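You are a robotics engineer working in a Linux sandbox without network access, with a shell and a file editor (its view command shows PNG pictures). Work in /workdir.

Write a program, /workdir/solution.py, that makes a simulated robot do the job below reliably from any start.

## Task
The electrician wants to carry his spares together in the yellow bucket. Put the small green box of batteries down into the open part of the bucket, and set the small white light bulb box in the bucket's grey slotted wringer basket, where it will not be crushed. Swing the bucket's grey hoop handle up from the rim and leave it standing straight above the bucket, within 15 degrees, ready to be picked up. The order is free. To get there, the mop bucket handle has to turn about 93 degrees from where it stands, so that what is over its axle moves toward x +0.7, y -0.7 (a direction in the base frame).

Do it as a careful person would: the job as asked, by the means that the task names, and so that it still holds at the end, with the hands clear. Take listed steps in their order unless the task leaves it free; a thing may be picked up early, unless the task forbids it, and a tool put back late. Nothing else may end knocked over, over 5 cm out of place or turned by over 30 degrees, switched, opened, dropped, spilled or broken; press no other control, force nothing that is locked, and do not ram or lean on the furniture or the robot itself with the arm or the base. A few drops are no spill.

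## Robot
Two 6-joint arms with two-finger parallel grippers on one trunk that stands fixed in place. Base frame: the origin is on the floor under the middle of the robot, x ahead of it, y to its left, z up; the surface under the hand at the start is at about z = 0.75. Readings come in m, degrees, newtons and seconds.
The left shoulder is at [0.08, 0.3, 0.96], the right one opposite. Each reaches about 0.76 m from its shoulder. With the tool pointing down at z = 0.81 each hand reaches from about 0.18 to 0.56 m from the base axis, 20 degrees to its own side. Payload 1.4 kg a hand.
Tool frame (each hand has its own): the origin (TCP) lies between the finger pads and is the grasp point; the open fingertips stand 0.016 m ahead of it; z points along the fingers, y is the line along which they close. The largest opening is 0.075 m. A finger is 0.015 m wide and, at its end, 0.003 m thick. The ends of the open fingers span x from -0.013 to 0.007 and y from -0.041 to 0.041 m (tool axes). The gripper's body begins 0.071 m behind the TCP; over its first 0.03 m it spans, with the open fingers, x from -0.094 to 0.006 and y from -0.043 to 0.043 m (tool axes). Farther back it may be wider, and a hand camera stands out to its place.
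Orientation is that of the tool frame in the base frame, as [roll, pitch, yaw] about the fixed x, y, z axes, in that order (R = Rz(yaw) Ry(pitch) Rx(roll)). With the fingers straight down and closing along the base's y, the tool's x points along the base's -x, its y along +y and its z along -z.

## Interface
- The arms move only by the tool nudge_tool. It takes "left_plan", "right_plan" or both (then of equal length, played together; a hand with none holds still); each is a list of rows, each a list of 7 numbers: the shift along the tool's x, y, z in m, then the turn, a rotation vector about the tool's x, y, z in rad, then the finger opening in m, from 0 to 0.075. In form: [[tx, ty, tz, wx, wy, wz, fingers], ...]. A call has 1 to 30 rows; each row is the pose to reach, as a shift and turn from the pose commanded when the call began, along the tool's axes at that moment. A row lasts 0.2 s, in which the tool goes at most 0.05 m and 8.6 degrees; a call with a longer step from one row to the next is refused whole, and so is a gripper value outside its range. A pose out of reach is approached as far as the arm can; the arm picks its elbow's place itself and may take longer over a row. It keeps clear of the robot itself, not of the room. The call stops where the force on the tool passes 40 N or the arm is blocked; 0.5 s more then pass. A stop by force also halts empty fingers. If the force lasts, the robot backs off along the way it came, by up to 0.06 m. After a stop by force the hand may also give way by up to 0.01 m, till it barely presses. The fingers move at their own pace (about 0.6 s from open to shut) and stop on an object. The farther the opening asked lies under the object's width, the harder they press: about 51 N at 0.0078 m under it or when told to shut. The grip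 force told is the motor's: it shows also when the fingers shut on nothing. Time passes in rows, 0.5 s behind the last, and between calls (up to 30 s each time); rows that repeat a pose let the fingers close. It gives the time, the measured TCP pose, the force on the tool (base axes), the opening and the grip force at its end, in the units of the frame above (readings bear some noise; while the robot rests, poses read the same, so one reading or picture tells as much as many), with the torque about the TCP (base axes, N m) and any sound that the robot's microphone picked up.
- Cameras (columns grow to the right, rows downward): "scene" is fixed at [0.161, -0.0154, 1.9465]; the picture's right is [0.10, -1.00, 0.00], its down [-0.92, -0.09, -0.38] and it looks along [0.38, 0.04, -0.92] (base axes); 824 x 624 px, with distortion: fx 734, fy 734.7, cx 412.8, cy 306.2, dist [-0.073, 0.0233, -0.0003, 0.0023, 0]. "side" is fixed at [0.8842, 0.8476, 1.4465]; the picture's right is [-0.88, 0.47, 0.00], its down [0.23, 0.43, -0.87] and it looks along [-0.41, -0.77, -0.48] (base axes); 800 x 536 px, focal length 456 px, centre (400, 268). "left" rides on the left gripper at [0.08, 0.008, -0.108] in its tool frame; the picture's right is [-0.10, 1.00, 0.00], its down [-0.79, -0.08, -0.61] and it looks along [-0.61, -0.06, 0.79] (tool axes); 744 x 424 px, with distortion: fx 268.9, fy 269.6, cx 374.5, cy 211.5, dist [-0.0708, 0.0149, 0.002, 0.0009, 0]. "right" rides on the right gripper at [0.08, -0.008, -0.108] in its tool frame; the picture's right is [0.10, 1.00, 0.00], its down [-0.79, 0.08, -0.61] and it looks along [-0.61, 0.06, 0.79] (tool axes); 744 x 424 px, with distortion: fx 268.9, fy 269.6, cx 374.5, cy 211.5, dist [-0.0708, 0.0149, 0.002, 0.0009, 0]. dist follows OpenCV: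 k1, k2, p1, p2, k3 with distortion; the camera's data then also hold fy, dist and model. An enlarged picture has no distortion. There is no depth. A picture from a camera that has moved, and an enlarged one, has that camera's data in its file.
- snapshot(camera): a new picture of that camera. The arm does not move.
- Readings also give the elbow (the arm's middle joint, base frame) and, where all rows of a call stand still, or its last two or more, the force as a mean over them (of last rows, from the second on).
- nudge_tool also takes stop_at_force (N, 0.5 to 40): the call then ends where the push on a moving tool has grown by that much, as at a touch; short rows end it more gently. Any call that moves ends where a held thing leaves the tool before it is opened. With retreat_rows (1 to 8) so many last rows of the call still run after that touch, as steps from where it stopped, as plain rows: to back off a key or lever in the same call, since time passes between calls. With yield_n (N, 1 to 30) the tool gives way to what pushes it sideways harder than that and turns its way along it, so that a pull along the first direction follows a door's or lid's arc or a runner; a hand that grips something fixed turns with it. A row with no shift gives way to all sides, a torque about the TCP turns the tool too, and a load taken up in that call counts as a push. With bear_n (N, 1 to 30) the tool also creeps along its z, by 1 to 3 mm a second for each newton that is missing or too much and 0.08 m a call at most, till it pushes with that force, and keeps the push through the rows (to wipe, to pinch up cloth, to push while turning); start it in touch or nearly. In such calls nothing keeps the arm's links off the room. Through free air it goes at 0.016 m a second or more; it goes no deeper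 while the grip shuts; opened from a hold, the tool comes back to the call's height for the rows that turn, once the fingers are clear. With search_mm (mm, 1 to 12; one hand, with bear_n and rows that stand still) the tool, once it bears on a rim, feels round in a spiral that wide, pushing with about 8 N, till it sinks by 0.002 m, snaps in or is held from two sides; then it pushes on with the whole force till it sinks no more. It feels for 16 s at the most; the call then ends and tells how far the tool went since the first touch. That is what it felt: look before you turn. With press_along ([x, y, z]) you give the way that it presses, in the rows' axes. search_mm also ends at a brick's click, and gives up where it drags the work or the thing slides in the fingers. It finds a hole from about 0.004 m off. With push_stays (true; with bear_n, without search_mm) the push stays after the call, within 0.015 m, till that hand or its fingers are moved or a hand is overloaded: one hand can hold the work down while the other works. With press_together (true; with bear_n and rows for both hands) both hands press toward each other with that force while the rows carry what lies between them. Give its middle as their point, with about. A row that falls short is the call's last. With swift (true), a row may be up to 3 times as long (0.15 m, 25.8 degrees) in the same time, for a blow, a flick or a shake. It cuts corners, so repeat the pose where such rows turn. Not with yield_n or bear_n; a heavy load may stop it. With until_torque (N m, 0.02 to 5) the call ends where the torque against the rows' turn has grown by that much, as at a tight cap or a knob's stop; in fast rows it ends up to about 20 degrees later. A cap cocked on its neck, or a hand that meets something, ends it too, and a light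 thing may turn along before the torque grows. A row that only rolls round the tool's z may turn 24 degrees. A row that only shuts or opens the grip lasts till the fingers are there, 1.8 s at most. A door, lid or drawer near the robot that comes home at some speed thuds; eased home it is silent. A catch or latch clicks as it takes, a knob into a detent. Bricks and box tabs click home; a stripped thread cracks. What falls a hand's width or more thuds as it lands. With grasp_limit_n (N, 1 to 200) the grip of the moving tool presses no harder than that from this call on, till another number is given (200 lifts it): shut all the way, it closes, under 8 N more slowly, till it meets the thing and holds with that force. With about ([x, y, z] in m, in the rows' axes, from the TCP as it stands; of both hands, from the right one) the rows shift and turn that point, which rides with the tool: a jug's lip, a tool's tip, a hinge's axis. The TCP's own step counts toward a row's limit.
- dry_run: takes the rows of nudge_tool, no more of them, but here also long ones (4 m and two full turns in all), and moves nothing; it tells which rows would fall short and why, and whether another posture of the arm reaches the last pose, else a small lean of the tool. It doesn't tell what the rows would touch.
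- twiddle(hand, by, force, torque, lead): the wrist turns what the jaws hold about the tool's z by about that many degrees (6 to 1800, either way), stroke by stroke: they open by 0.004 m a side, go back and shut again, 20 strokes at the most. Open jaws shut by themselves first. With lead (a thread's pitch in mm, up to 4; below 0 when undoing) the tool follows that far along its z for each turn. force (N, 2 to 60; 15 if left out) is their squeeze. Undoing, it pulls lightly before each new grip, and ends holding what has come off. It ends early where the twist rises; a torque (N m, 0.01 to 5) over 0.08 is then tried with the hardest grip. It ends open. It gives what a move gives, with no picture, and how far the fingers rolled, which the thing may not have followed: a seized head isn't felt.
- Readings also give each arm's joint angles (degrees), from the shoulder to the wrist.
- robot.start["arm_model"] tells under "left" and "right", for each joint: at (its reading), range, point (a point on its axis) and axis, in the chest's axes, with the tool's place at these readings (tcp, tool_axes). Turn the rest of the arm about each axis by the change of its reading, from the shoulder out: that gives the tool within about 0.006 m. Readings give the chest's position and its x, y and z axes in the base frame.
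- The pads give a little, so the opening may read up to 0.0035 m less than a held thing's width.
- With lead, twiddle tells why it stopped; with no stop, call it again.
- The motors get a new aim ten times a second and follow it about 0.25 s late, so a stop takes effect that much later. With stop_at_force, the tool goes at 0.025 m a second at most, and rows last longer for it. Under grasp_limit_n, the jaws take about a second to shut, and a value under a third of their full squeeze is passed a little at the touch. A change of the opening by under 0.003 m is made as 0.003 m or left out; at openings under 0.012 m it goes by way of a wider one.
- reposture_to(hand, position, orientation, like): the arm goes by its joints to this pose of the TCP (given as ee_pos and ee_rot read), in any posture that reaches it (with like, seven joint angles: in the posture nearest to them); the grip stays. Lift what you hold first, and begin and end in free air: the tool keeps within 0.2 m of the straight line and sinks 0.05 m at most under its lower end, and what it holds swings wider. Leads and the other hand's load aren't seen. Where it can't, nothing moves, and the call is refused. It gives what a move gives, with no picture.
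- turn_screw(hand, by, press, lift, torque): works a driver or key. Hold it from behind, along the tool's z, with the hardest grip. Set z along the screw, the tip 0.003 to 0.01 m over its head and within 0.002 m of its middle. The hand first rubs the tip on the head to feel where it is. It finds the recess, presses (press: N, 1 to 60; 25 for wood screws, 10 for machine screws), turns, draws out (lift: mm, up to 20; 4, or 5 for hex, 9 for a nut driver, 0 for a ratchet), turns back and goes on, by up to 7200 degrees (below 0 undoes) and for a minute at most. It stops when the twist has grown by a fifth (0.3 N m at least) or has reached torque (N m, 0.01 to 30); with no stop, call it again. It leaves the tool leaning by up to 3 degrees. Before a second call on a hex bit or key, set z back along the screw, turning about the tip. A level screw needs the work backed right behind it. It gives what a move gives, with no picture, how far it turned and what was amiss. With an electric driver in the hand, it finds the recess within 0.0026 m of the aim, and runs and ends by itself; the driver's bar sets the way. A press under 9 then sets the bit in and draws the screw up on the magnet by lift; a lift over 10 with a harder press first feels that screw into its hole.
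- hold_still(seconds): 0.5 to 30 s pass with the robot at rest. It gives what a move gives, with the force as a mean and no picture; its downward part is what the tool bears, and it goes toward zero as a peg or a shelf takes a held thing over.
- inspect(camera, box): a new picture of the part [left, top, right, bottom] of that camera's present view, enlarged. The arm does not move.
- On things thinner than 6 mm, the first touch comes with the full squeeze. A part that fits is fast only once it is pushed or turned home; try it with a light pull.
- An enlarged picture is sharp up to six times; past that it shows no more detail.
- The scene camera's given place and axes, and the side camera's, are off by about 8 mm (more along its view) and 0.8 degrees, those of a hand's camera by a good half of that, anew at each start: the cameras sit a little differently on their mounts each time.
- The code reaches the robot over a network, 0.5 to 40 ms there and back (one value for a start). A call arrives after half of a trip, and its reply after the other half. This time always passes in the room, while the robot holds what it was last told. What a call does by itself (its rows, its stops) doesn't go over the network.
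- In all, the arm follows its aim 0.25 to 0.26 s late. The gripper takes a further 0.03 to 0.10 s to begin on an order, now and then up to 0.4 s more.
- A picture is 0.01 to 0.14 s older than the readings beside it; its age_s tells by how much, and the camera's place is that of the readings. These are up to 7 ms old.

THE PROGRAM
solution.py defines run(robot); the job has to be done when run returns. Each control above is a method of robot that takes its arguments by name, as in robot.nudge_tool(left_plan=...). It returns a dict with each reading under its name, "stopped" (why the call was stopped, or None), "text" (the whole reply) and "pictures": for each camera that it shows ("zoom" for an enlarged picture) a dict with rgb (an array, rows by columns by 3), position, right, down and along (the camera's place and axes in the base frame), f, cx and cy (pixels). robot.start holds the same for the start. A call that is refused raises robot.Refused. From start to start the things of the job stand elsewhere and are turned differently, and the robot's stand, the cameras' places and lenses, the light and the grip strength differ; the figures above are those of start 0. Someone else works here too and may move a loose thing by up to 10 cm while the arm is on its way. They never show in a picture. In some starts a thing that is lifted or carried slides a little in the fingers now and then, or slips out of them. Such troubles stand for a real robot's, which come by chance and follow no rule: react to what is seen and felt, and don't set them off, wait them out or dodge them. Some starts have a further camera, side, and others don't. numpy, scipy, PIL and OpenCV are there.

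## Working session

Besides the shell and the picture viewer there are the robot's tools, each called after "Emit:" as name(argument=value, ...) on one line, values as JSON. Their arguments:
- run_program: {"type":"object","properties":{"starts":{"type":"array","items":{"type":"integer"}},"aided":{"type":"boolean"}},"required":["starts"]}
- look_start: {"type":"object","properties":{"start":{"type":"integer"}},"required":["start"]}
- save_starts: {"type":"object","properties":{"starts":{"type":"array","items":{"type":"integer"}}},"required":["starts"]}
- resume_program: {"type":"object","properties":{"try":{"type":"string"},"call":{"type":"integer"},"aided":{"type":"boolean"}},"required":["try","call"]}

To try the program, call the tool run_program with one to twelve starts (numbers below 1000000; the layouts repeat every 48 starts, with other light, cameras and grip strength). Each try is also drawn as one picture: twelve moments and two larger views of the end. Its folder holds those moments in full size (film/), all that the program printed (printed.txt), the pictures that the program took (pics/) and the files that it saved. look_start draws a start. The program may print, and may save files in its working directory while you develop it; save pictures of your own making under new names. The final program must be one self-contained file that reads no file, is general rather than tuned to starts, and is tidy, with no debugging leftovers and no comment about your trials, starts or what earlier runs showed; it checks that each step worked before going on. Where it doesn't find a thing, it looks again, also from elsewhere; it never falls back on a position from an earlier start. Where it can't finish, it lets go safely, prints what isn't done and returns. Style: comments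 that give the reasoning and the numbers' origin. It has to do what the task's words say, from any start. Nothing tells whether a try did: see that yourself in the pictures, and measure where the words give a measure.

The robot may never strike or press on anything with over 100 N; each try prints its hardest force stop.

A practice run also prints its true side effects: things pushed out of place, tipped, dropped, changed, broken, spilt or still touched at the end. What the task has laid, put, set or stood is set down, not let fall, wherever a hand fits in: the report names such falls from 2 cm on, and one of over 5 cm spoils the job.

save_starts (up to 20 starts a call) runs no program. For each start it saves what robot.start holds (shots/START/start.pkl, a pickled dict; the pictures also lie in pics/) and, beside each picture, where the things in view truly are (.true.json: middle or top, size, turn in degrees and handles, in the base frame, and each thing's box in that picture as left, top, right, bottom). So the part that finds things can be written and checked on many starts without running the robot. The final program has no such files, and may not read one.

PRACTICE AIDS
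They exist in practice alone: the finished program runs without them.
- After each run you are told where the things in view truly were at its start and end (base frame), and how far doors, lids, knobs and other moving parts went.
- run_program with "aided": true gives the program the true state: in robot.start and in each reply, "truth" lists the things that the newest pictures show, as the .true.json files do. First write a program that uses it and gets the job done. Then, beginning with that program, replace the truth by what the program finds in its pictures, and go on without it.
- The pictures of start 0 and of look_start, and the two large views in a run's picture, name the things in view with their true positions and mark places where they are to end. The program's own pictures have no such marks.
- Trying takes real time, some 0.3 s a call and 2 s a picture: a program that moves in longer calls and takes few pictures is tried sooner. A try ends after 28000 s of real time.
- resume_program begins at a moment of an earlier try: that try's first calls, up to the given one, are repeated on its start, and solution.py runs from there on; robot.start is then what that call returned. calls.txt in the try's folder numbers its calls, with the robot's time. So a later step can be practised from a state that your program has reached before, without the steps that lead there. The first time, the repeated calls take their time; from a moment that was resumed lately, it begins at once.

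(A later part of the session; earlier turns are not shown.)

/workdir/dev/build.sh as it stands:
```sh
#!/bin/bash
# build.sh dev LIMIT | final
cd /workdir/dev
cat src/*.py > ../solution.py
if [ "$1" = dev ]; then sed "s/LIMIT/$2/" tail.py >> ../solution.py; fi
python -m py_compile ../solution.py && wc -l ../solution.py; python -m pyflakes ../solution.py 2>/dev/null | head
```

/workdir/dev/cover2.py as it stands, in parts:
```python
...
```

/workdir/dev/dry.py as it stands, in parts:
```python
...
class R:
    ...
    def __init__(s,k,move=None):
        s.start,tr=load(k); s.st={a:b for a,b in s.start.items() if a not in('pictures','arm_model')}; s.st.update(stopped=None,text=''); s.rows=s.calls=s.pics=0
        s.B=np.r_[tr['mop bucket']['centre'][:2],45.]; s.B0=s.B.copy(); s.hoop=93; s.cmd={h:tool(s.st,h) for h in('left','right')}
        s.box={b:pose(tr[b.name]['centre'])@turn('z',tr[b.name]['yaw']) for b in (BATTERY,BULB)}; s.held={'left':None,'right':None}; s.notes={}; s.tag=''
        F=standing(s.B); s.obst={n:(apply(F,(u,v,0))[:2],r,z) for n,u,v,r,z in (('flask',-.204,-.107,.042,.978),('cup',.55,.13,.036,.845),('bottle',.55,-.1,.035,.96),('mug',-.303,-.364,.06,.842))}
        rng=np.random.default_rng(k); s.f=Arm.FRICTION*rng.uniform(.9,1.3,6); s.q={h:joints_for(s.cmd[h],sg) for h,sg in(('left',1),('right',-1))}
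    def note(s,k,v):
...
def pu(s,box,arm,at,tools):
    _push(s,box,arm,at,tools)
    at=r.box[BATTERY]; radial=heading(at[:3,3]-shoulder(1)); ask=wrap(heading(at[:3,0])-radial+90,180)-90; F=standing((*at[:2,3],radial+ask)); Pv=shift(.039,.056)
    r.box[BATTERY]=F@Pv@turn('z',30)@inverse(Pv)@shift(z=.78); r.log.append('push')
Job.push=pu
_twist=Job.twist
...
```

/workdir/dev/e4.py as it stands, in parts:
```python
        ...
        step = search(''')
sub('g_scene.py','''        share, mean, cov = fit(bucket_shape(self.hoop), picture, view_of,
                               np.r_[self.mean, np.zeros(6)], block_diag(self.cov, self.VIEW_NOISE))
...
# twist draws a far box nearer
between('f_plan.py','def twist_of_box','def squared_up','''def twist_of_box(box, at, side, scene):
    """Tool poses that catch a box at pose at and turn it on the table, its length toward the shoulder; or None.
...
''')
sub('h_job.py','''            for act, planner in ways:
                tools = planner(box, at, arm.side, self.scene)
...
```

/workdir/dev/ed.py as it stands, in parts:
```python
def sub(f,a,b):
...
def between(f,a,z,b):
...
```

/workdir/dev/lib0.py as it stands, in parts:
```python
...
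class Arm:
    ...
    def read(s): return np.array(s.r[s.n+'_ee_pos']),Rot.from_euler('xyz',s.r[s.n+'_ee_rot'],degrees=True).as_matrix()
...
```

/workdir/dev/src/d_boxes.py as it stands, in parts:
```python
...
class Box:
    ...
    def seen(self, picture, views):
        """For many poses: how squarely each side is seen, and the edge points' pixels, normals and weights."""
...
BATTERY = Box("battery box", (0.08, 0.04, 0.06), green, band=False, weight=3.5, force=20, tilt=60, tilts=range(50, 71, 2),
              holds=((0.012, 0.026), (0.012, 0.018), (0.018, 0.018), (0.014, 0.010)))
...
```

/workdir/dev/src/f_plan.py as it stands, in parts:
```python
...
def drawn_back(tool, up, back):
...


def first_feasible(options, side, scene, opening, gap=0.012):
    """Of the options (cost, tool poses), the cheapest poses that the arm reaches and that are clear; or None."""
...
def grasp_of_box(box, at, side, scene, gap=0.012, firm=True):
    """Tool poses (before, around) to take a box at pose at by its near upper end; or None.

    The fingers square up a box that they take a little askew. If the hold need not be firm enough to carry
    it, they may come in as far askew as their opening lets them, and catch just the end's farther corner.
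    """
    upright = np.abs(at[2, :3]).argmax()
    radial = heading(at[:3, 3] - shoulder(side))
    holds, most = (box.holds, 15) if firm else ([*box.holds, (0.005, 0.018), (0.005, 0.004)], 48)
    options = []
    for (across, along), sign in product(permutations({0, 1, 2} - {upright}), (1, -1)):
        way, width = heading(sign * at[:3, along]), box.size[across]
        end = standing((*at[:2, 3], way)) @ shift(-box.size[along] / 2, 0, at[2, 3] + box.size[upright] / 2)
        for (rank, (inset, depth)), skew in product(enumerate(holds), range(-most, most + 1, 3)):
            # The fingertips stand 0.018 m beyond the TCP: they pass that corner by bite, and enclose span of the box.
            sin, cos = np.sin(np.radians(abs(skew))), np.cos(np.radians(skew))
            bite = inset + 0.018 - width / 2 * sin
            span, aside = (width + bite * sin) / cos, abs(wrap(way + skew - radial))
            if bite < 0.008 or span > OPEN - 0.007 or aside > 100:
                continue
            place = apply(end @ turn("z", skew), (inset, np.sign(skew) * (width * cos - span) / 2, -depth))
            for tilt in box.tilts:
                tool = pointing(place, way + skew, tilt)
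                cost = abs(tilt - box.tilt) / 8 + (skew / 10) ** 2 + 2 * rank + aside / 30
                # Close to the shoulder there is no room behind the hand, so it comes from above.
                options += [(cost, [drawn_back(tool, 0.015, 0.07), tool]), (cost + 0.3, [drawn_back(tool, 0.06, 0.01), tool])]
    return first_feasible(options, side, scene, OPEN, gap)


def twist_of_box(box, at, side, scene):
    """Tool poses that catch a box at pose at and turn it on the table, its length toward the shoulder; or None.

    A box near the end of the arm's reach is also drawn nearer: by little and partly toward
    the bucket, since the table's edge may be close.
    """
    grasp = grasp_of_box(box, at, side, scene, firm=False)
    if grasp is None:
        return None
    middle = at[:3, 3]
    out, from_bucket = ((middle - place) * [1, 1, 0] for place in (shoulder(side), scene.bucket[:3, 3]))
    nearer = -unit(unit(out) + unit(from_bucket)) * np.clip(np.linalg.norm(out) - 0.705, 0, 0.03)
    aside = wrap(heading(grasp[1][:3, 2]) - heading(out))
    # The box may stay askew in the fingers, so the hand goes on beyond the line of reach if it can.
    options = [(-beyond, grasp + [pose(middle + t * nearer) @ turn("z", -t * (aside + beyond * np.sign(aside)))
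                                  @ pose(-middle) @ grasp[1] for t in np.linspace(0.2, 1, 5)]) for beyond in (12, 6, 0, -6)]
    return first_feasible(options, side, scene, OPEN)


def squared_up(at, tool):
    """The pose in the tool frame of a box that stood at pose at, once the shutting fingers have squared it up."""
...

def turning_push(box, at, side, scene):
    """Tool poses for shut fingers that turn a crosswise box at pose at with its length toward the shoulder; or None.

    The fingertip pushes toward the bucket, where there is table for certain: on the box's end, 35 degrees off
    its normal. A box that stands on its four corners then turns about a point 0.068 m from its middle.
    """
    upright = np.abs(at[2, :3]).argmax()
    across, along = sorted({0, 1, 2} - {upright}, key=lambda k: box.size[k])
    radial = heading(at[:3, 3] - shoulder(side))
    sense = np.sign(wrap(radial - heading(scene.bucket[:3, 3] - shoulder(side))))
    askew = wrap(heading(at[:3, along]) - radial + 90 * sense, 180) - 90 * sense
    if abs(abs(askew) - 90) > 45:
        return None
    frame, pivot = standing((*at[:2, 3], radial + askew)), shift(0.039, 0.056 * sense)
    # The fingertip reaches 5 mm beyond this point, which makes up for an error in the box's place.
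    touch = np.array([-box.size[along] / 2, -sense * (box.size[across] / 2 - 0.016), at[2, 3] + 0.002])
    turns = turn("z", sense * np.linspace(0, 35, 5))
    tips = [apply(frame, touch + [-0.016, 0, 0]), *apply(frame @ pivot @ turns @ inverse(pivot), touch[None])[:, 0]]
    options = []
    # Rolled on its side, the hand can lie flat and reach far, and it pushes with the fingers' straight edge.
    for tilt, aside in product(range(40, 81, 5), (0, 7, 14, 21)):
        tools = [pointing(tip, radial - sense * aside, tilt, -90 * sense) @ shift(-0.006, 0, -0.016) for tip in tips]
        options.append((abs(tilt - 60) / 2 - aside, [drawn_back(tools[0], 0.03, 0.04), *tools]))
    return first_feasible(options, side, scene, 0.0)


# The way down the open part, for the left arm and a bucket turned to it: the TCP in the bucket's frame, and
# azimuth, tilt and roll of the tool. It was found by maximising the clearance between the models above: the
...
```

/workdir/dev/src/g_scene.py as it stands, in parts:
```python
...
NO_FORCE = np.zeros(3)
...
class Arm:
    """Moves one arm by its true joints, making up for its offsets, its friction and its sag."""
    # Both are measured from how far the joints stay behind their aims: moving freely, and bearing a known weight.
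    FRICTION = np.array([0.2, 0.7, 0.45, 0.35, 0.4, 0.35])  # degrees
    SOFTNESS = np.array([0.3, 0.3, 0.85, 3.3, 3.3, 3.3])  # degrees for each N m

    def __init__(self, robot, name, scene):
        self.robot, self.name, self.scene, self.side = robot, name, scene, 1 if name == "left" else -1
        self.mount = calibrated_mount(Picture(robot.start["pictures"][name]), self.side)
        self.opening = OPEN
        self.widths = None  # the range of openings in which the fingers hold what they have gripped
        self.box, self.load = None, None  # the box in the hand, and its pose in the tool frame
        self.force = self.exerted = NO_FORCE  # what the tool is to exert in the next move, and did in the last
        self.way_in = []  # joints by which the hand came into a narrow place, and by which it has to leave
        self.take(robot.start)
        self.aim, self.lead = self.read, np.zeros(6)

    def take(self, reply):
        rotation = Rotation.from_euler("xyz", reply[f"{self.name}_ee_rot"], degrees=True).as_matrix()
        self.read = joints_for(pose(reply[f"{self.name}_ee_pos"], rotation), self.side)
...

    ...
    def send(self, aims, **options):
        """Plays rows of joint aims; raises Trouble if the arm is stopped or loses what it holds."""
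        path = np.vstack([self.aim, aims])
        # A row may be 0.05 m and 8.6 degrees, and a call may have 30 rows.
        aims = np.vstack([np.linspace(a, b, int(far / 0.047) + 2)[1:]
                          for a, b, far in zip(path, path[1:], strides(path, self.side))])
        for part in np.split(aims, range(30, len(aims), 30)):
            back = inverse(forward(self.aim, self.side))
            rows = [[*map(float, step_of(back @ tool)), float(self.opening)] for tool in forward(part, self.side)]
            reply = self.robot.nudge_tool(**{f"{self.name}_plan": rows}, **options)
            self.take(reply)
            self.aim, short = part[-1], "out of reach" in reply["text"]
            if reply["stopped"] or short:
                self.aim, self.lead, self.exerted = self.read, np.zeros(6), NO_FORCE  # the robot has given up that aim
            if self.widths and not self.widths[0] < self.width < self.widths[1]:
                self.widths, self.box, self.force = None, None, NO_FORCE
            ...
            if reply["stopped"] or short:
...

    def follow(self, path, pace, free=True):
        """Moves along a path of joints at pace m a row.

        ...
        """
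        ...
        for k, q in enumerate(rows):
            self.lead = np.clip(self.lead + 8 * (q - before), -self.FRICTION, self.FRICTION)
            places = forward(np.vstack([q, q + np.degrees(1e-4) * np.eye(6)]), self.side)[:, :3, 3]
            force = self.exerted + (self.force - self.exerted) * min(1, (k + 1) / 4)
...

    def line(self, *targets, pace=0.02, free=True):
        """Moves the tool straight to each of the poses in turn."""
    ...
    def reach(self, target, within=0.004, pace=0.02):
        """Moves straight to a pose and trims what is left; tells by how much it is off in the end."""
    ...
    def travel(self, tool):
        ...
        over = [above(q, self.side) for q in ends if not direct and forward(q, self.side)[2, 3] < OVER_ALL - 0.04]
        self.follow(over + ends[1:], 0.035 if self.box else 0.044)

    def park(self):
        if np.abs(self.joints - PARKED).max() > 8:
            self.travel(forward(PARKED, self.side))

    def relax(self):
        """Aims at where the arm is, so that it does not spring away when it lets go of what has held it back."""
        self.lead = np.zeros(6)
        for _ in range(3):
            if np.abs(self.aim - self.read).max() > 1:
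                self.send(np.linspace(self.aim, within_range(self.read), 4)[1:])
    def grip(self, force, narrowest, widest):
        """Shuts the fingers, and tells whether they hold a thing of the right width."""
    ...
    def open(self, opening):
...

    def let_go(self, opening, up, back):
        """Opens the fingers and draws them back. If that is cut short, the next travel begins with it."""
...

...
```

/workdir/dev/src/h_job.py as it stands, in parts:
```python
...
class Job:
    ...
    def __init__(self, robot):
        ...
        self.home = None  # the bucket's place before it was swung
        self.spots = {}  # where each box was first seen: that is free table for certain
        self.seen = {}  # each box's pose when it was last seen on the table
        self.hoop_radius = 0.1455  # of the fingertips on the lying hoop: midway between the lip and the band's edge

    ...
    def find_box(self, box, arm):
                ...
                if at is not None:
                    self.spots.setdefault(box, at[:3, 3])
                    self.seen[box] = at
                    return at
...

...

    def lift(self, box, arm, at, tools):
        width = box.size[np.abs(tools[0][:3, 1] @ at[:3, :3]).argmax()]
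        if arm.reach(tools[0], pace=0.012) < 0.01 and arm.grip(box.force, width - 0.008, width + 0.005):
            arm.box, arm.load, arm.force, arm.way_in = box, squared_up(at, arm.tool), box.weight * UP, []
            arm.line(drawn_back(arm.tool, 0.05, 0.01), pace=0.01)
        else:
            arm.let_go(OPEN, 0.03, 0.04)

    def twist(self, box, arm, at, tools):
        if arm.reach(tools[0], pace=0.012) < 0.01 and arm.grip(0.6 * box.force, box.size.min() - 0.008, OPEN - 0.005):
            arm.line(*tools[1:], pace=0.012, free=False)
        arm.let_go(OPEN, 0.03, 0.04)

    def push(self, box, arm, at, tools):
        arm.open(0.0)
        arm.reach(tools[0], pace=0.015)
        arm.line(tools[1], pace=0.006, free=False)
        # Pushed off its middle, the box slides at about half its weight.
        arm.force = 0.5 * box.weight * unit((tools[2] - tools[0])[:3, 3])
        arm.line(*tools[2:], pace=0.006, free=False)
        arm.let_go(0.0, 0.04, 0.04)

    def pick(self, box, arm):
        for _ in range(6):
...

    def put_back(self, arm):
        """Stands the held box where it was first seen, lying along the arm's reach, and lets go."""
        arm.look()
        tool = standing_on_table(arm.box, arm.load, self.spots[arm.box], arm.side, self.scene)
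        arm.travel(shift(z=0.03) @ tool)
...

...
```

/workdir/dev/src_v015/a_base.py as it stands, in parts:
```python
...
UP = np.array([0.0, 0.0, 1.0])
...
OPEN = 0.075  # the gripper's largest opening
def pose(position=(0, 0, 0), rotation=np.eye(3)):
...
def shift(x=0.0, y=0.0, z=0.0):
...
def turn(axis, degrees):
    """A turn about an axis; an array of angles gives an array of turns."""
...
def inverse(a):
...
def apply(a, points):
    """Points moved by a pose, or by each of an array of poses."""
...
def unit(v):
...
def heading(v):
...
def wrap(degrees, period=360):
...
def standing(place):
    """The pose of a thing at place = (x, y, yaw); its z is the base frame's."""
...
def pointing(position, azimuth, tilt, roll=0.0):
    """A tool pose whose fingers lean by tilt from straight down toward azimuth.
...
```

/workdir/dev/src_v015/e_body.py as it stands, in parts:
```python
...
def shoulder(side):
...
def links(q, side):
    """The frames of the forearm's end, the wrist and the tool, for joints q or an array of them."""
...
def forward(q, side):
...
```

```bash
cd /workdir/dev; export OMP_NUM_THREADS=1; cat > e5.py <<'E'
from ed import *
between('f_plan.py','def turning_push','# The way down the open part','''def turning_push(box, at, side, scene):
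    """Tool poses (view, before, way) that push a crosswise box at pose at round toward the line of reach; or None.

    The shut fingers push on the box's nearer end, from its middle on and drifting toward its near corner,
    where they have the most leverage. A model of a box that slides on its four corners gave this arc
    as one that turns it by 10 degrees less, with little regard to friction or to 0.01 m of error.
    """
    upright = np.abs(at[2, :3]).argmax()
    across, along = sorted({0, 1, 2} - {upright}, key=lambda k: box.size[k])
    radial = heading(at[:3, 3] - shoulder(side))
    askew = wrap(heading(at[:3, along]) - radial, 180)
    if abs(askew) < 45:
        return None
    sense = -np.sign(askew)
    frame, pivot = standing((*at[:2, 3], radial + askew)), shift(0.03, 0.06 * sense)
    touch = np.array([-box.size[along] / 2, -sense * (box.size[across] / 2 - 0.018), at[2, 3] + 0.006])
    turns = turn("z", sense * np.linspace(0, np.clip(abs(askew) - 35, 25, 45), 5))
    tips = [apply(frame, touch + [-0.016, 0, 0]), *apply(frame @ pivot @ turns @ inverse(pivot), touch[None])[:, 0]]
    options = []
    # Rolled on its side, the hand can lie flat and reach far. Turned into the push, it touches with the fingertip only.
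    for tilt, aside in product(range(40, 81, 5), range(0, 29, 4)):
        tools = [pointing(tip, radial - sense * aside, tilt, -90 * sense) @ shift(-0.006, 0, -0.016) for tip in tips]
        options.append((abs(tilt - 60) / 5 - aside, [drawn_back(tools[3], 0.03, 0.05), drawn_back(tools[0], 0.01, 0.04), *tools]))
    return first_feasible(options, side, scene, 0.0)


''')
between('f_plan.py','    # The box may stay askew in the fingers','    return first_feasible','''    options = [(-share, grasp + [pose(middle + t * nearer) @ turn("z", -t * aside) @ pose(-middle) @ grasp[1]
                                 for t in np.linspace(0, share, 6)[1:]]) for share in (1.0, 0.7)]
''')
between('h_job.py','    def lift(self','    def pick(','''    def lift(self, box, arm, at, tools):
        width = box.size[np.abs(tools[0][:3, 1] @ at[:3, :3]).argmax()]
        if arm.reach(tools[0], within=0.006, pace=0.012) < 0.012 and arm.grip(box.force, width - 0.008, width + 0.005):
            arm.box, arm.load, arm.force, arm.way_in = box, squared_up(at, arm.tool), box.weight * UP, []
            arm.line(drawn_back(arm.tool, 0.05, 0.01), pace=0.01)
        else:
            arm.let_go(OPEN, 0.03, 0.04)

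    def twist(self, box, arm, at, tools):
        if (arm.reach(tools[0], within=0.006, pace=0.012) < 0.012
                and arm.grip(0.6 * box.force, box.size.min() - 0.008, OPEN - 0.005)):
            arm.line(*tools[1:], pace=0.012, free=False)
        arm.let_go(OPEN, 0.03, 0.04)

    def push(self, box, arm, at, tools):
        arm.open(0.0)
        arm.line(*tools[:2], pace=0.015)
        # Pushed off its middle, the box slides at about a third of its weight.
        arm.force = box.weight / 3 * unit((tools[-1] - tools[1])[:3, 3])
        arm.line(*tools[2:], pace=0.006, free=False)
        arm.let_go(0.0, 0.04, 0.04)

''')
sub('h_job.py','''        self.spots = {}  # where each box was first seen: that is free table for certain
''','')
sub('h_job.py','''                    self.spots.setdefault(box, at[:3, 3])
''','')
sub('h_job.py','where it was first seen, lying','where it was taken, lying')
sub('h_job.py','self.spots[arm.box]','self.seen[arm.box][:3, 3]')
sub('g_scene.py','''    FRICTION = np.array([0.2, 0.7, 0.45, 0.35, 0.4, 0.35])  # degrees
''','''    FRICTION = np.array([0.23, 0.0, 0.42, 0.4, 0.38, 0.32])  # degrees
    LOAD_FRICTION = np.array([0, 1.75, 0, 0, 0, 0])  # degrees more for each m by which the wrist stands out
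''')
sub('g_scene.py','''            self.lead = np.clip(self.lead + 8 * (q - before), -self.FRICTION, self.FRICTION)
''','''            out = np.hypot(*(links(q, self.side)[1][:3, 3] - shoulder(self.side))[:2])
            friction = self.FRICTION + self.LOAD_FRICTION * max(out, 0.2)
            self.lead = np.clip(self.lead + 8 * (q - before), -friction, friction)
''')
sub('g_scene.py','''        self.aim, self.lead = self.read, np.zeros(6)

''','''        self.aim, self.lead = self.read, np.zeros(6)
        self.adrift = False  # after a stop the robot sets its own aim, which is then only roughly known

''')
sub('g_scene.py','''                self.aim, self.lead, self.exerted = self.read, np.zeros(6), NO_FORCE  # the robot has given up that aim
''','''                self.aim, self.lead, self.exerted, self.adrift = self.read, np.zeros(6), NO_FORCE, True
''')
sub('g_scene.py','''        self.follow(over + ends[1:], 0.035 if self.box else 0.044)
''','''        self.follow(over + ends[1:], 0.035 if self.box else 0.044)
        if self.adrift:
            self.restate_aim()

    def restate_aim(self):
        """Tells the robot its aim outright, as rows can only tell changes of it. The hand has to be in free air."""
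        aim, self.adrift = forward(self.aim, self.side), False
        angles = Rotation.from_matrix(aim[:3, :3]).as_euler("xyz", degrees=True)
        self.take(self.robot.reposture_to(hand=self.name, position=aim[:3, 3].tolist(), orientation=angles.tolist(),
                                          like=np.insert(self.aim, 2, 0).tolist()))
''')
E
python e5.py; python - <<'E'
s=open('/workdir/dev/dry.py').read()
s=s.replace("s.f=Arm.FRICTION*rng","s.f=(Arm.FRICTION+Arm.LOAD_FRICTION*.42)*rng")
i=s.index("    at=r.box[BATTERY]; radial"); j=s.index("Job.push=pu")
s=s[:i]+"""    at=r.box[BATTERY]; radial=heading(at[:3,3]-shoulder(1)); ask=wrap(heading(at[:3,0])-radial,180); se=-np.sign(ask); F=standing((*at[:2,3],radial+ask)); Pv=shift(.03,.08*se)
    r.box[BATTERY]=F@Pv@turn('z',se*(np.clip(abs(ask)-35,25,45)-10))@inverse(Pv)@shift(z=.78); r.log.append('push %.0f aside %.0f'%(ask,wrap(heading(tools[1][:3,2])-radial)))
"""+s[j:]
open('/workdir/dev/dry.py','w').write(s)
E
(python cover.py > o1.txt 2>&1; python cover2.py | head -13 >> o1.txt 2>&1) & timeout 400 python dry.py "[7,10,11,20,36,28]"; wait; cat o1.txt
```

```text
7 ['clr 22 uv -67 1 lean 0', 'twist', 'push 87 aside 16', 'swing', 'clr 7 uv 59 33 lean 17 ld 12 28', 'swing', 'OK'] t 216 calls 91 pics 34 {'find_bucket:flask': 15, 'handle:table': -3, 'lower:bucket': 5}
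10 ['clr 21 uv -67 0 lean 3', 'push -88 aside -12', 'twist', 'swing', 'clr 8 uv 59 32 lean 17 ld 11 29', 'swing', 'OK'] t 216 calls 92 pics 34 {'handle:table': 2, 'lower:bucket': 3}
11 ['clr 22 uv -67 1 lean 2', 'push 77 aside 12', 'twist', 'swing', 'clr 7 uv 58 33 lean 16 ld 11 28', 'swing', 'OK'] t 215 calls 91 pics 34 {'find_bucket:flask': 10, 'handle:table': -3, 'lower:bucket': 3}
20 ['clr 22 uv -67 1 lean 0', 'push -81 aside -24', 'swing', 'clr 6 uv 55 42 lean 14 ld 13 19', 'swing', 'OK'] t 201 calls 83 pics 32 {'find_bucket:flask': 15, 'lower:bucket': 3}
36 ['clr 21 uv -67 1 lean 3', 'twist', 'swing', 'clr 8 uv 60 31 lean 17 ld 11 30', 'swing', 'OK'] t 194 calls 83 pics 32 {'handle:table': -2, 'lower:bucket': 4}
28 ['clr 21 uv -67 0 lean 3', 'twist', 'push 87 aside 24', 'swing', 'clr 8 uv 59 34 lean 17 ld 11 28', 'swing', 'OK'] t 215 calls 91 pics 34 {'handle:table': -3, 'lower:bucket': 5}
0 0:T24 3:T27 4:T33 7:T45 10:P 11:P 14:T39 16:T21 17:T21 20:P 21:T30 26:T33 28:T45 33:T27 34:T33 35:T27 36:T45 38:T24 39:T27 47:T39 0.2s
0.012 0:T30 3:T30 4:T39 7:P 10:P 11:P 14:T36 16:T21 17:T26 19:T9 20:P 21:T36 23:T27 26:T36 28:P 33:T24 34:T30 35:T33 36:P 38:T33 39:T30 47:T42 0.3s
0.025 0:T39 1:T15 3:T33 4:T39 7:P 9:T21 10:P 11:P 13:T24 14:P 16:T21 17:T35 18:T24 19:X 20:P 21:T39 23:T23 26:T39 28:P 29:T24 33:T36 34:P 35:T39 36:P 38:P 39:T35 46:T27 47:T45 0.3s
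[0.758 0.288 0.78 ] -0.984930698954978 0.698103144241594
       -90-60-300  30 60 
0.68   TTTGGGGGGGGGGGGTTT
0.69   PTTTGGGGGGGGGGGTTP
0.70   PTTTGGGGGGGGGGGTTP
0.71   PTTTGGGGGGGGGGTTTP
0.72   PPTTTGGGGGGGGGTTTP
0.73   PPTTTGGGGGGGGGTTTP
0.74   PPPTTTGGGGGGGTTTPP
0.75   PPPPTTTGGGGGTTTPPP
0.76   PPPPPTTTTTTTTTPPP.
0.77   .PPPP.........PPPP
0.78   ...PP.........PP..Exception ignored on flushing sys.stdout:
BrokenPipeError: [Errno 32] Broken pipe
```

```bash
cd /workdir/dev; export OMP_NUM_THREADS=1; rm -rf src_v018; cp -r src src_v018; ./build.sh dev 4500
```

```text
1838 ../solution.py
```

Emit:
run_program(starts=[55,59,76,58,82,81,86,66,70,89,51,74], aided=true)

```text
start 55: the program ran to its end; ended at 298 s after 141 calls; force stops 0; side effects: none; picture: runs/018_start55/film.png
truly, at the start (base frame, m): battery box middle [0.784, 0.415, 0.78], turned -102.0 degrees; mop bucket middle [0.613, 0.012, 0.895], turned -135.0 degrees; bulb box middle [0.349, -0.116, 0.8], turned 45.0 degrees; mop bucket top [0.567, -0.034, 0.907], turned -135.0 degrees; mop bucket handle middle [0.547, 0.077, 0.991], turned to 93.0 degrees (shut 93.0, open -93.0); checked napkin middle [0.384, -0.4, 0.75], its own corners [[0.437, -0.533, 0.751], [0.517, -0.352, 0.751], [0.335, -0.272, 0.751], [0.256, -0.453, 0.751]], 100% lying open; tea flask middle [0.544, -0.209, 0.862], turned 53.0 degrees; flask cap middle [0.544, -0.209, 0.966], turned 53.0 degrees; mug middle [0.656, -0.46, 0.796], turned 83.0 degrees
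truly, at the end (base frame, m): battery box middle [0.613, 0.074, 0.794], turned 143.0 degrees; mop bucket middle [0.613, 0.012, 0.895], turned -137.0 degrees; bulb box middle [0.57, -0.032, 0.957], turned 28.0 degrees; mop bucket handle middle [0.612, 0.013, 1.089], turned to 0.8 degrees (shut 93.0, open -93.0); flask cap middle [0.544, -0.209, 0.966], turned 53.0 degrees; checked napkin middle [0.384, -0.4, 0.75], its own corners [[0.437, -0.533, 0.751], [0.517, -0.352, 0.751], [0.335, -0.272, 0.751], [0.256, -0.453, 0.751]], 100% lying open; tea flask middle [0.544, -0.209, 0.862], turned 53.0 degrees; mug middle [0.656, -0.46, 0.796], turned 83.0 degrees
truly, parts that move: mop bucket handle turns from 93 (shut) to -93 (open) degrees: 93 at the start, 0.8 to 93 on the way, 0.8 at the end
298 s: Done: both boxes are in the bucket and its hoop stands upright.
298 s: real time 1752 s, cpu 44 s

start 59: the program ran to its end; ended at 275 s after 117 calls; force stops 0; side effects: none; picture: runs/018_start59/film.png
truly, at the start (base frame, m): battery box middle [0.795, 0.288, 0.78], turned 76.0 degrees; mop bucket middle [0.613, -0.059, 0.895], turned -135.0 degrees; bulb box middle [0.349, -0.186, 0.8], turned 45.0 degrees; mop bucket top [0.567, -0.105, 0.907], turned -135.0 degrees; mop bucket handle middle [0.547, 0.006, 0.991], turned to 93.0 degrees (shut 93.0, open -93.0); tea flask middle [0.544, -0.279, 0.862], turned 53.0 degrees; flask cap middle [0.544, -0.279, 0.966], turned 53.0 degrees; checked napkin middle [0.384, -0.47, 0.75], its own corners [[0.437, -0.604, 0.751], [0.517, -0.423, 0.751], [0.335, -0.342, 0.751], [0.256, -0.523, 0.751]], 100% lying open; mug middle [0.656, -0.531, 0.796], turned 83.0 degrees; seeded roll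 middle [0.755, -0.068, 0.775]
truly, at the end (base frame, m): battery box middle [0.838, 0.354, 0.78], turned 46.0 degrees; mop bucket middle [0.613, -0.06, 0.895], turned -135.0 degrees; bulb box middle [0.569, -0.104, 0.957], turned 23.0 degrees; mop bucket handle middle [0.609, -0.057, 1.089], turned to 2.9 degrees (shut 93.0, open -93.0); flask cap middle [0.544, -0.279, 0.966], turned 53.0 degrees; tea flask middle [0.544, -0.279, 0.862], turned 53.0 degrees; checked napkin middle [0.384, -0.47, 0.75], its own corners [[0.437, -0.604, 0.751], [0.517, -0.423, 0.751], [0.335, -0.342, 0.751], [0.256, -0.523, 0.751]], 100% lying open; mug middle [0.656, -0.531, 0.796], turned 83.0 degrees
truly, parts that move: mop bucket handle turns from 93 (shut) to -93 (open) degrees: 93 at the start, 2.9 to 93 on the way, 2.9 at the end
158 s: Trouble with putting the battery box in the bucket: the left arm was stopped: out of reach.
194 s: Trouble with putting the battery box in the bucket: the battery box is out of reach.
207 s: Trouble with putting the battery box in the bucket: the battery box is out of reach.
220 s: Trouble with putting the battery box in the bucket: the battery box is out of reach.
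232 s: Trouble with putting the battery box in the bucket: the battery box is out of reach.
232 s: Not done: putting the battery box in the bucket.
275 s: real time 1032 s, cpu 52 s

start 76: the program ran to its end; ended at 299 s after 148 calls; force stops 0; side effects: none; picture: runs/018_start76/film.png
truly, at the start (base frame, m): battery box middle [0.776, 0.404, 0.78], turned -98.0 degrees; mop bucket middle [0.577, -0.024, 0.895], turned -135.0 degrees; bulb box middle [0.314, -0.151, 0.8], turned 45.0 degrees; mop bucket top [0.531, -0.07, 0.907], turned -135.0 degrees; mop bucket handle middle [0.512, 0.042, 0.991], turned to 93.0 degrees (shut 93.0, open -93.0); checked napkin middle [0.349, -0.435, 0.75], its own corners [[0.402, -0.568, 0.751], [0.481, -0.388, 0.751], [0.3, -0.307, 0.751], [0.221, -0.488, 0.751]], 100% lying open; tea flask middle [0.509, -0.244, 0.862], turned 53.0 degrees; flask cap middle [0.509, -0.244, 0.966], turned 53.0 degrees; mug middle [0.62, -0.496, 0.796], turned 83.0 degrees
truly, at the end (base frame, m): battery box middle [0.58, 0.044, 0.794], turned 139.0 degrees; mop bucket middle [0.579, -0.022, 0.895], turned -137.0 degrees; bulb box middle [0.539, -0.068, 0.957], turned 26.0 degrees; mop bucket handle middle [0.577, -0.02, 1.089], turned to 1.5 degrees (shut 93.0, open -93.0); flask cap middle [0.509, -0.244, 0.966], turned 53.0 degrees; tea flask middle [0.509, -0.244, 0.862], turned 53.0 degrees; checked napkin middle [0.349, -0.435, 0.75], its own corners [[0.402, -0.568, 0.751], [0.481, -0.388, 0.751], [0.3, -0.307, 0.751], [0.221, -0.488, 0.751]], 100% lying open; mug middle [0.62, -0.496, 0.796], turned 83.0 degrees
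truly, parts that move: mop bucket handle turns from 93 (shut) to -93 (open) degrees: 93 at the start, 1.5 to 93 on the way, 1.5 at the end
51 s: Trouble with setting the bulb box in the basket: the right hand lost its hold.
299 s: Done: both boxes are in the bucket and its hoop stands upright.
299 s: real time 1676 s, cpu 47 s

start 58: the program ran to its end; ended at 303 s after 140 calls; force stops 0; side effects: none; picture: runs/018_start58/film.png
truly, at the start (base frame, m): battery box middle [0.792, 0.392, 0.78], turned -81.0 degrees; mop bucket middle [0.577, -0.024, 0.895], turned -135.0 degrees; bulb box middle [0.314, -0.151, 0.8], turned 45.0 degrees; mop bucket top [0.531, -0.07, 0.907], turned -135.0 degrees; mop bucket handle middle [0.512, 0.042, 0.991], turned to 93.0 degrees (shut 93.0, open -93.0); checked napkin middle [0.349, -0.435, 0.75], its own corners [[0.402, -0.568, 0.751], [0.481, -0.388, 0.751], [0.3, -0.307, 0.751], [0.221, -0.488, 0.751]], 100% lying open; tea flask middle [0.509, -0.244, 0.862], turned 53.0 degrees; flask cap middle [0.509, -0.244, 0.966], turned 53.0 degrees; mug middle [0.62, -0.496, 0.796], turned 83.0 degrees
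truly, at the end (base frame, m): battery box middle [0.591, 0.042, 0.794], turned -54.0 degrees; mop bucket middle [0.582, -0.022, 0.895], turned -137.0 degrees; bulb box middle [0.538, -0.069, 0.957], turned 26.0 degrees; mop bucket top [0.535, -0.066, 0.907], turned -137.0 degrees; mop bucket handle middle [0.582, -0.021, 1.089], turned to 0.6 degrees (shut 93.0, open -93.0); flask cap middle [0.509, -0.244, 0.966], turned 53.0 degrees; tea flask middle [0.509, -0.244, 0.862], turned 53.0 degrees; checked napkin middle [0.349, -0.435, 0.75], its own corners [[0.402, -0.568, 0.751], [0.481, -0.388, 0.751], [0.3, -0.307, 0.751], [0.221, -0.488, 0.751]], 100% lying open; mug middle [0.62, -0.496, 0.796], turned 83.0 degrees
truly, parts that move: mop bucket handle turns from 93 (shut) to -93 (open) degrees: 93 at the start, 0.6 to 93 on the way, 0.6 at the end
303 s: Done: both boxes are in the bucket and its hoop stands upright.
303 s: real time 1671 s, cpu 49 s

start 82: the program ran to its end; ended at 314 s after 152 calls; force stops 0; side effects: snag list was pushed out of place; picture: runs/018_start82/film.png
truly, at the start (base frame, m): battery box middle [0.792, 0.272, 0.78], turned -132.0 degrees; mop bucket middle [0.648, -0.024, 0.895], turned -135.0 degrees; bulb box middle [0.384, -0.151, 0.8], turned 45.0 degrees; mop bucket top [0.602, -0.07, 0.907], turned -135.0 degrees; mop bucket handle middle [0.582, 0.042, 0.991], turned to 93.0 degrees (shut 93.0, open -93.0); tea flask middle [0.58, -0.244, 0.862], turned 53.0 degrees; checked napkin middle [0.42, -0.435, 0.75], its own corners [[0.473, -0.568, 0.751], [0.552, -0.388, 0.751], [0.371, -0.307, 0.751], [0.291, -0.488, 0.751]], 100% lying open; flask cap middle [0.58, -0.244, 0.966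], turned 53.0 degrees; mug middle [0.691, -0.496, 0.796], turned 83.0 degrees
truly, at the end (base frame, m): battery box middle [0.661, 0.013, 0.794], turned 145.0 degrees; mop bucket middle [0.641, -0.027, 0.895], turned -133.0 degrees; bulb box middle [0.6, -0.08, 0.957], turned 31.0 degrees; mop bucket handle middle [0.639, -0.025, 1.089], turned to 1.7 degrees (shut 93.0, open -93.0); flask cap middle [0.58, -0.244, 0.966], turned 53.0 degrees; checked napkin middle [0.42, -0.435, 0.75], its own corners [[0.473, -0.568, 0.751], [0.552, -0.388, 0.751], [0.371, -0.307, 0.751], [0.291, -0.488, 0.751]], 100% lying open; tea flask middle [0.58, -0.244, 0.862], turned 53.0 degrees
truly, parts that move: mop bucket handle turns from 93 (shut) to -93 (open) degrees: 93 at the start, 1.7 to 93 on the way, 1.7 at the end
185 s: Trouble with putting the battery box in the bucket: the hand is held up 0.061 m over the floor.
314 s: Done: both boxes are in the bucket and its hoop stands upright.
314 s: real time 1857 s, cpu 50 s

start 81: the program ran to its end; ended at 254 s after 122 calls; force stops 0; side effects: none; picture: runs/018_start81/film.png
truly, at the start (base frame, m): battery box middle [0.789, 0.317, 0.78], turned -45.0 degrees; mop bucket middle [0.648, -0.024, 0.895], turned -135.0 degrees; bulb box middle [0.384, -0.151, 0.8], turned 45.0 degrees; mop bucket top [0.602, -0.07, 0.907], turned -135.0 degrees; mop bucket handle middle [0.582, 0.042, 0.991], turned to 93.0 degrees (shut 93.0, open -93.0); checked napkin middle [0.42, -0.435, 0.75], its own corners [[0.473, -0.568, 0.751], [0.552, -0.388, 0.751], [0.371, -0.307, 0.751], [0.291, -0.488, 0.751]], 100% lying open; tea flask middle [0.58, -0.244, 0.862], turned 53.0 degrees; flask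 cap middle [0.58, -0.244, 0.966], turned 53.0 degrees; mug middle [0.691, -0.496, 0.796], turned 83.0 degrees
truly, at the end (base frame, m): battery box middle [0.679, 0.024, 0.794], turned -46.0 degrees; mop bucket middle [0.656, -0.024, 0.895], turned -133.0 degrees; bulb box middle [0.599, -0.077, 0.957], turned 27.0 degrees; mop bucket handle middle [0.655, -0.023, 1.089], turned to 1.5 degrees (shut 93.0, open -93.0); flask cap middle [0.58, -0.244, 0.966], turned 53.0 degrees; checked napkin middle [0.42, -0.435, 0.75], its own corners [[0.473, -0.568, 0.751], [0.552, -0.388, 0.751], [0.371, -0.307, 0.751], [0.291, -0.488, 0.751]], 100% lying open; tea flask middle [0.58, -0.244, 0.862], turned 53.0 degrees
truly, parts that move: mop bucket handle turns from 93 (shut) to -93 (open) degrees: 93 at the start, 1.5 to 93 on the way, 1.5 at the end
254 s: Done: both boxes are in the bucket and its hoop stands upright.
254 s: real time 1507 s, cpu 41 s

start 86: the program ran to its end; ended at 304 s after 152 calls; force stops 0; side effects: none; picture: runs/018_start86/film.png
truly, at the start (base frame, m): battery box middle [0.795, 0.36, 0.78], turned -44.0 degrees; mop bucket middle [0.577, -0.024, 0.895], turned -135.0 degrees; bulb box middle [0.314, -0.151, 0.8], turned 45.0 degrees; mop bucket top [0.531, -0.07, 0.907], turned -135.0 degrees; mop bucket handle middle [0.512, 0.042, 0.991], turned to 93.0 degrees (shut 93.0, open -93.0); checked napkin middle [0.349, -0.435, 0.75], its own corners [[0.402, -0.568, 0.751], [0.481, -0.388, 0.751], [0.3, -0.307, 0.751], [0.221, -0.488, 0.751]], 100% lying open; tea flask middle [0.509, -0.244, 0.862], turned 53.0 degrees; flask cap middle [0.509, -0.244, 0.966], turned 53.0 degrees; mug middle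 [0.62, -0.496, 0.796], turned 83.0 degrees
truly, at the end (base frame, m): battery box middle [0.586, 0.043, 0.794], turned -44.0 degrees; mop bucket middle [0.584, -0.02, 0.895], turned -137.0 degrees; bulb box middle [0.536, -0.064, 0.957], turned 23.0 degrees; mop bucket handle middle [0.584, -0.02, 1.089], turned to -0.1 degrees (shut 93.0, open -93.0); flask cap middle [0.509, -0.244, 0.966], turned 53.0 degrees; tea flask middle [0.509, -0.244, 0.862], turned 53.0 degrees; checked napkin middle [0.349, -0.435, 0.75], its own corners [[0.402, -0.568, 0.751], [0.481, -0.388, 0.751], [0.3, -0.307, 0.751], [0.221, -0.488, 0.751]], 100% lying open; mug middle [0.62, -0.496, 0.796], turned 83.0 degrees
truly, parts that move: mop bucket handle turns from 93 (shut) to -93 (open) degrees: 93 at the start, -0.1 to 93 on the way, -0.1 at the end
56 s: Trouble with setting the bulb box in the basket: the right hand lost its hold.
304 s: Done: both boxes are in the bucket and its hoop stands upright.
304 s: real time 1828 s, cpu 49 s

start 66: the program ran to its end; ended at 274 s after 132 calls; force stops 0; side effects: none; picture: runs/018_start66/film.png
truly, at the start (base frame, m): battery box middle [0.758, 0.288, 0.78], turned -49.0 degrees; mop bucket middle [0.648, -0.024, 0.895], turned -135.0 degrees; bulb box middle [0.384, -0.151, 0.8], turned 45.0 degrees; mop bucket top [0.602, -0.07, 0.907], turned -135.0 degrees; mop bucket handle middle [0.582, 0.042, 0.991], turned to 93.0 degrees (shut 93.0, open -93.0); checked napkin middle [0.42, -0.435, 0.75], its own corners [[0.473, -0.568, 0.751], [0.552, -0.388, 0.751], [0.371, -0.307, 0.751], [0.291, -0.488, 0.751]], 100% lying open; tea flask middle [0.58, -0.244, 0.862], turned 53.0 degrees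; flask cap middle [0.58, -0.244, 0.966], turned 53.0 degrees; mug middle [0.691, -0.496, 0.796], turned 83.0 degrees
truly, at the end (base frame, m): battery box middle [0.656, 0.031, 0.794], turned -40.0 degrees; mop bucket middle [0.645, -0.027, 0.895], turned -136.0 degrees; bulb box middle [0.602, -0.073, 0.957], turned 27.0 degrees; mop bucket handle middle [0.644, -0.026, 1.089], turned to 0.8 degrees (shut 93.0, open -93.0); flask cap middle [0.58, -0.244, 0.966], turned 53.0 degrees; checked napkin middle [0.42, -0.435, 0.75], its own corners [[0.473, -0.568, 0.751], [0.552, -0.388, 0.751], [0.371, -0.307, 0.751], [0.291, -0.488, 0.751]], 100% lying open; tea flask middle [0.58, -0.244, 0.862], turned 53.0 degrees
truly, parts that move: mop bucket handle turns from 93 (shut) to -93 (open) degrees: 93 at the start, 0.8 to 93 on the way, 0.8 at the end
152 s: Trouble with putting the battery box in the bucket: the hand is held up 0.120 m over the floor.
274 s: Done: both boxes are in the bucket and its hoop stands upright.
274 s: real time 1731 s, cpu 44 s

start 70: the program ran to its end; ended at 266 s after 126 calls; force stops 0; side effects: none; picture: runs/018_start70/film.png
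truly, at the start (base frame, m): battery box middle [0.721, 0.327, 0.78], turned -52.0 degrees; mop bucket middle [0.542, -0.059, 0.895], turned -135.0 degrees; bulb box middle [0.278, -0.186, 0.8], turned 45.0 degrees; mop bucket top [0.496, -0.105, 0.907], turned -135.0 degrees; mop bucket handle middle [0.476, 0.006, 0.991], turned to 93.0 degrees (shut 93.0, open -93.0); tea flask middle [0.473, -0.279, 0.862], turned 53.0 degrees; flask cap middle [0.473, -0.279, 0.966], turned 53.0 degrees; checked napkin middle [0.314, -0.47, 0.75], its own corners [[0.367, -0.604, 0.751], [0.446, -0.423, 0.751], [0.264, -0.342, 0.751], [0.185, -0.523, 0.751]], 100% lying open; mug middle [0.585, -0.531, 0.796], turned 83.0 degrees; snag list pad middle [0.786, 0.136, 0.753], turned 137.0 degrees
truly, at the end (base frame, m): battery box middle [0.572, -0.004, 0.794], turned -18.0 degrees; mop bucket middle [0.553, -0.062, 0.895], turned -133.0 degrees; bulb box middle [0.512, -0.108, 0.957], turned 27.0 degrees; mop bucket handle middle [0.552, -0.061, 1.089], turned to 1.2 degrees (shut 93.0, open -93.0); flask cap middle [0.473, -0.279, 0.966], turned 53.0 degrees; tea flask middle [0.473, -0.279, 0.862], turned 53.0 degrees; checked napkin middle [0.314, -0.47, 0.75], its own corners [[0.367, -0.604, 0.751], [0.446, -0.423, 0.751], [0.264, -0.342, 0.751], [0.185, -0.523, 0.751]], 100% lying open; mug middle [0.585, -0.531, 0.796], turned 83.0 degrees
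truly, parts that move: mop bucket handle turns from 93 (shut) to -93 (open) degrees: 93 at the start, 1.2 to 93 on the way, 1.2 at the end
266 s: Done: both boxes are in the bucket and its hoop stands upright.
266 s: real time 1586 s, cpu 50 s

start 89: the program ran to its end; ended at 273 s after 133 calls; force stops 0; side effects: none; picture: runs/018_start89/film.png
truly, at the start (base frame, m): battery box middle [0.681, 0.32, 0.78], turned -3.0 degrees; mop bucket middle [0.542, -0.059, 0.895], turned -135.0 degrees; bulb box middle [0.278, -0.186, 0.8], turned 45.0 degrees; mop bucket top [0.496, -0.105, 0.907], turned -135.0 degrees; mop bucket handle middle [0.476, 0.006, 0.991], turned to 93.0 degrees (shut 93.0, open -93.0); tea flask middle [0.473, -0.279, 0.862], turned 53.0 degrees; flask cap middle [0.473, -0.279, 0.966], turned 53.0 degrees; checked napkin middle [0.314, -0.47, 0.75], its own corners [[0.367, -0.604, 0.751], [0.446, -0.423, 0.751], [0.264, -0.342, 0.751], [0.185, -0.523, 0.751]], 100% lying open; mug middle [0.585, -0.531, 0.796], turned 83.0 degrees; snag list pad middle [0.786, 0.136, 0.753], turned 137.0 degrees
truly, at the end (base frame, m): battery box middle [0.543, 0.001, 0.794], turned -28.0 degrees; mop bucket middle [0.548, -0.06, 0.895], turned -133.0 degrees; bulb box middle [0.503, -0.112, 0.957], turned 29.0 degrees; mop bucket handle middle [0.547, -0.059, 1.089], turned to 0.7 degrees (shut 93.0, open -93.0); flask cap middle [0.473, -0.279, 0.966], turned 53.0 degrees; checked napkin middle [0.314, -0.47, 0.75], its own corners [[0.367, -0.604, 0.751], [0.446, -0.423, 0.751], [0.264, -0.342, 0.751], [0.185, -0.523, 0.751]], 100% lying open; mug middle [0.585, -0.531, 0.796], turned 83.0 degrees
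truly, parts that move: mop bucket handle turns from 93 (shut) to -93 (open) degrees: 93 at the start, 0.7 to 93 on the way, 0.7 at the end
273 s: Done: both boxes are in the bucket and its hoop stands upright.
273 s: real time 1634 s, cpu 49 s

start 51: the program ran to its end; ended at 275 s after 137 calls; force stops 0; side effects: none; picture: runs/018_start51/film.png
truly, at the start (base frame, m): battery box middle [0.695, 0.279, 0.78], turned -81.0 degrees; mop bucket middle [0.613, 0.012, 0.895], turned -135.0 degrees; bulb box middle [0.349, -0.116, 0.8], turned 45.0 degrees; mop bucket top [0.567, -0.034, 0.907], turned -135.0 degrees; mop bucket handle middle [0.547, 0.077, 0.991], turned to 93.0 degrees (shut 93.0, open -93.0); checked napkin middle [0.384, -0.4, 0.75], its own corners [[0.437, -0.533, 0.751], [0.517, -0.352, 0.751], [0.335, -0.272, 0.751], [0.256, -0.453, 0.751]], 100% lying open; tea flask middle [0.544, -0.209, 0.862], turned 53.0 degrees; flask cap middle [0.544, -0.209, 0.966], turned 53.0 degrees; mug middle [0.656, -0.46, 0.796], turned 83.0 degrees
truly, at the end (base frame, m): battery box middle [0.625, 0.072, 0.794], turned -37.0 degrees; mop bucket middle [0.613, 0.011, 0.895], turned -135.0 degrees; bulb box middle [0.573, -0.035, 0.957], turned 34.0 degrees; mop bucket handle middle [0.612, 0.012, 1.089], turned to 0.9 degrees (shut 93.0, open -93.0); flask cap middle [0.544, -0.209, 0.966], turned 53.0 degrees; checked napkin middle [0.384, -0.4, 0.75], its own corners [[0.437, -0.533, 0.751], [0.517, -0.352, 0.751], [0.335, -0.272, 0.751], [0.256, -0.453, 0.751]], 100% lying open; tea flask middle [0.544, -0.209, 0.862], turned 53.0 degrees; mug middle [0.656, -0.46, 0.796], turned 83.0 degrees
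truly, parts that move: mop bucket handle turns from 93 (shut) to -93 (open) degrees: 93 at the start, 0.8 to 93 on the way, 0.9 at the end
275 s: Done: both boxes are in the bucket and its hoop stands upright.
275 s: real time 1733 s, cpu 42 s

start 74: the program ran to its end; ended at 326 s after 163 calls; force stops 0; side effects: none; picture: runs/018_start74/film.png
truly, at the start (base frame, m): battery box middle [0.689, 0.325, 0.78], turned -86.0 degrees; mop bucket middle [0.542, -0.059, 0.895], turned -135.0 degrees; bulb box middle [0.278, -0.186, 0.8], turned 45.0 degrees; mop bucket top [0.496, -0.105, 0.907], turned -135.0 degrees; mop bucket handle middle [0.476, 0.006, 0.991], turned to 93.0 degrees (shut 93.0, open -93.0); tea flask middle [0.473, -0.279, 0.862], turned 53.0 degrees; flask cap middle [0.473, -0.279, 0.966], turned 53.0 degrees; checked napkin middle [0.314, -0.47, 0.75], its own corners [[0.367, -0.604, 0.751], [0.446, -0.423, 0.751], [0.264, -0.342, 0.751], [0.185, -0.523, 0.751]], 100% lying open; mug middle [0.585, -0.531, 0.796], turned 83.0 degrees; snag list pad middle [0.786, 0.136, 0.753], turned 137.0 degrees
truly, at the end (base frame, m): battery box middle [0.568, 0.005, 0.794], turned -47.0 degrees; mop bucket middle [0.551, -0.054, 0.895], turned -135.0 degrees; bulb box middle [0.51, -0.102, 0.957], turned 21.0 degrees; mop bucket handle middle [0.552, -0.055, 1.089], turned to -0.5 degrees (shut 93.0, open -93.0); flask cap middle [0.473, -0.279, 0.966], turned 53.0 degrees; tea flask middle [0.473, -0.279, 0.862], turned 53.0 degrees; checked napkin middle [0.314, -0.47, 0.75], its own corners [[0.367, -0.604, 0.751], [0.446, -0.423, 0.751], [0.264, -0.342, 0.751], [0.185, -0.523, 0.751]], 100% lying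 open; mug middle [0.585, -0.531, 0.796], turned 83.0 degrees
truly, parts that move: mop bucket handle turns from 93 (shut) to -93 (open) degrees: 93 at the start, -0.5 to 93 on the way, -0.5 at the end
164 s: Trouble with putting the battery box in the bucket: the bucket does not follow the hand.
326 s: Done: both boxes are in the bucket and its hoop stands upright.
326 s: real time 1860 s, cpu 52 s
```

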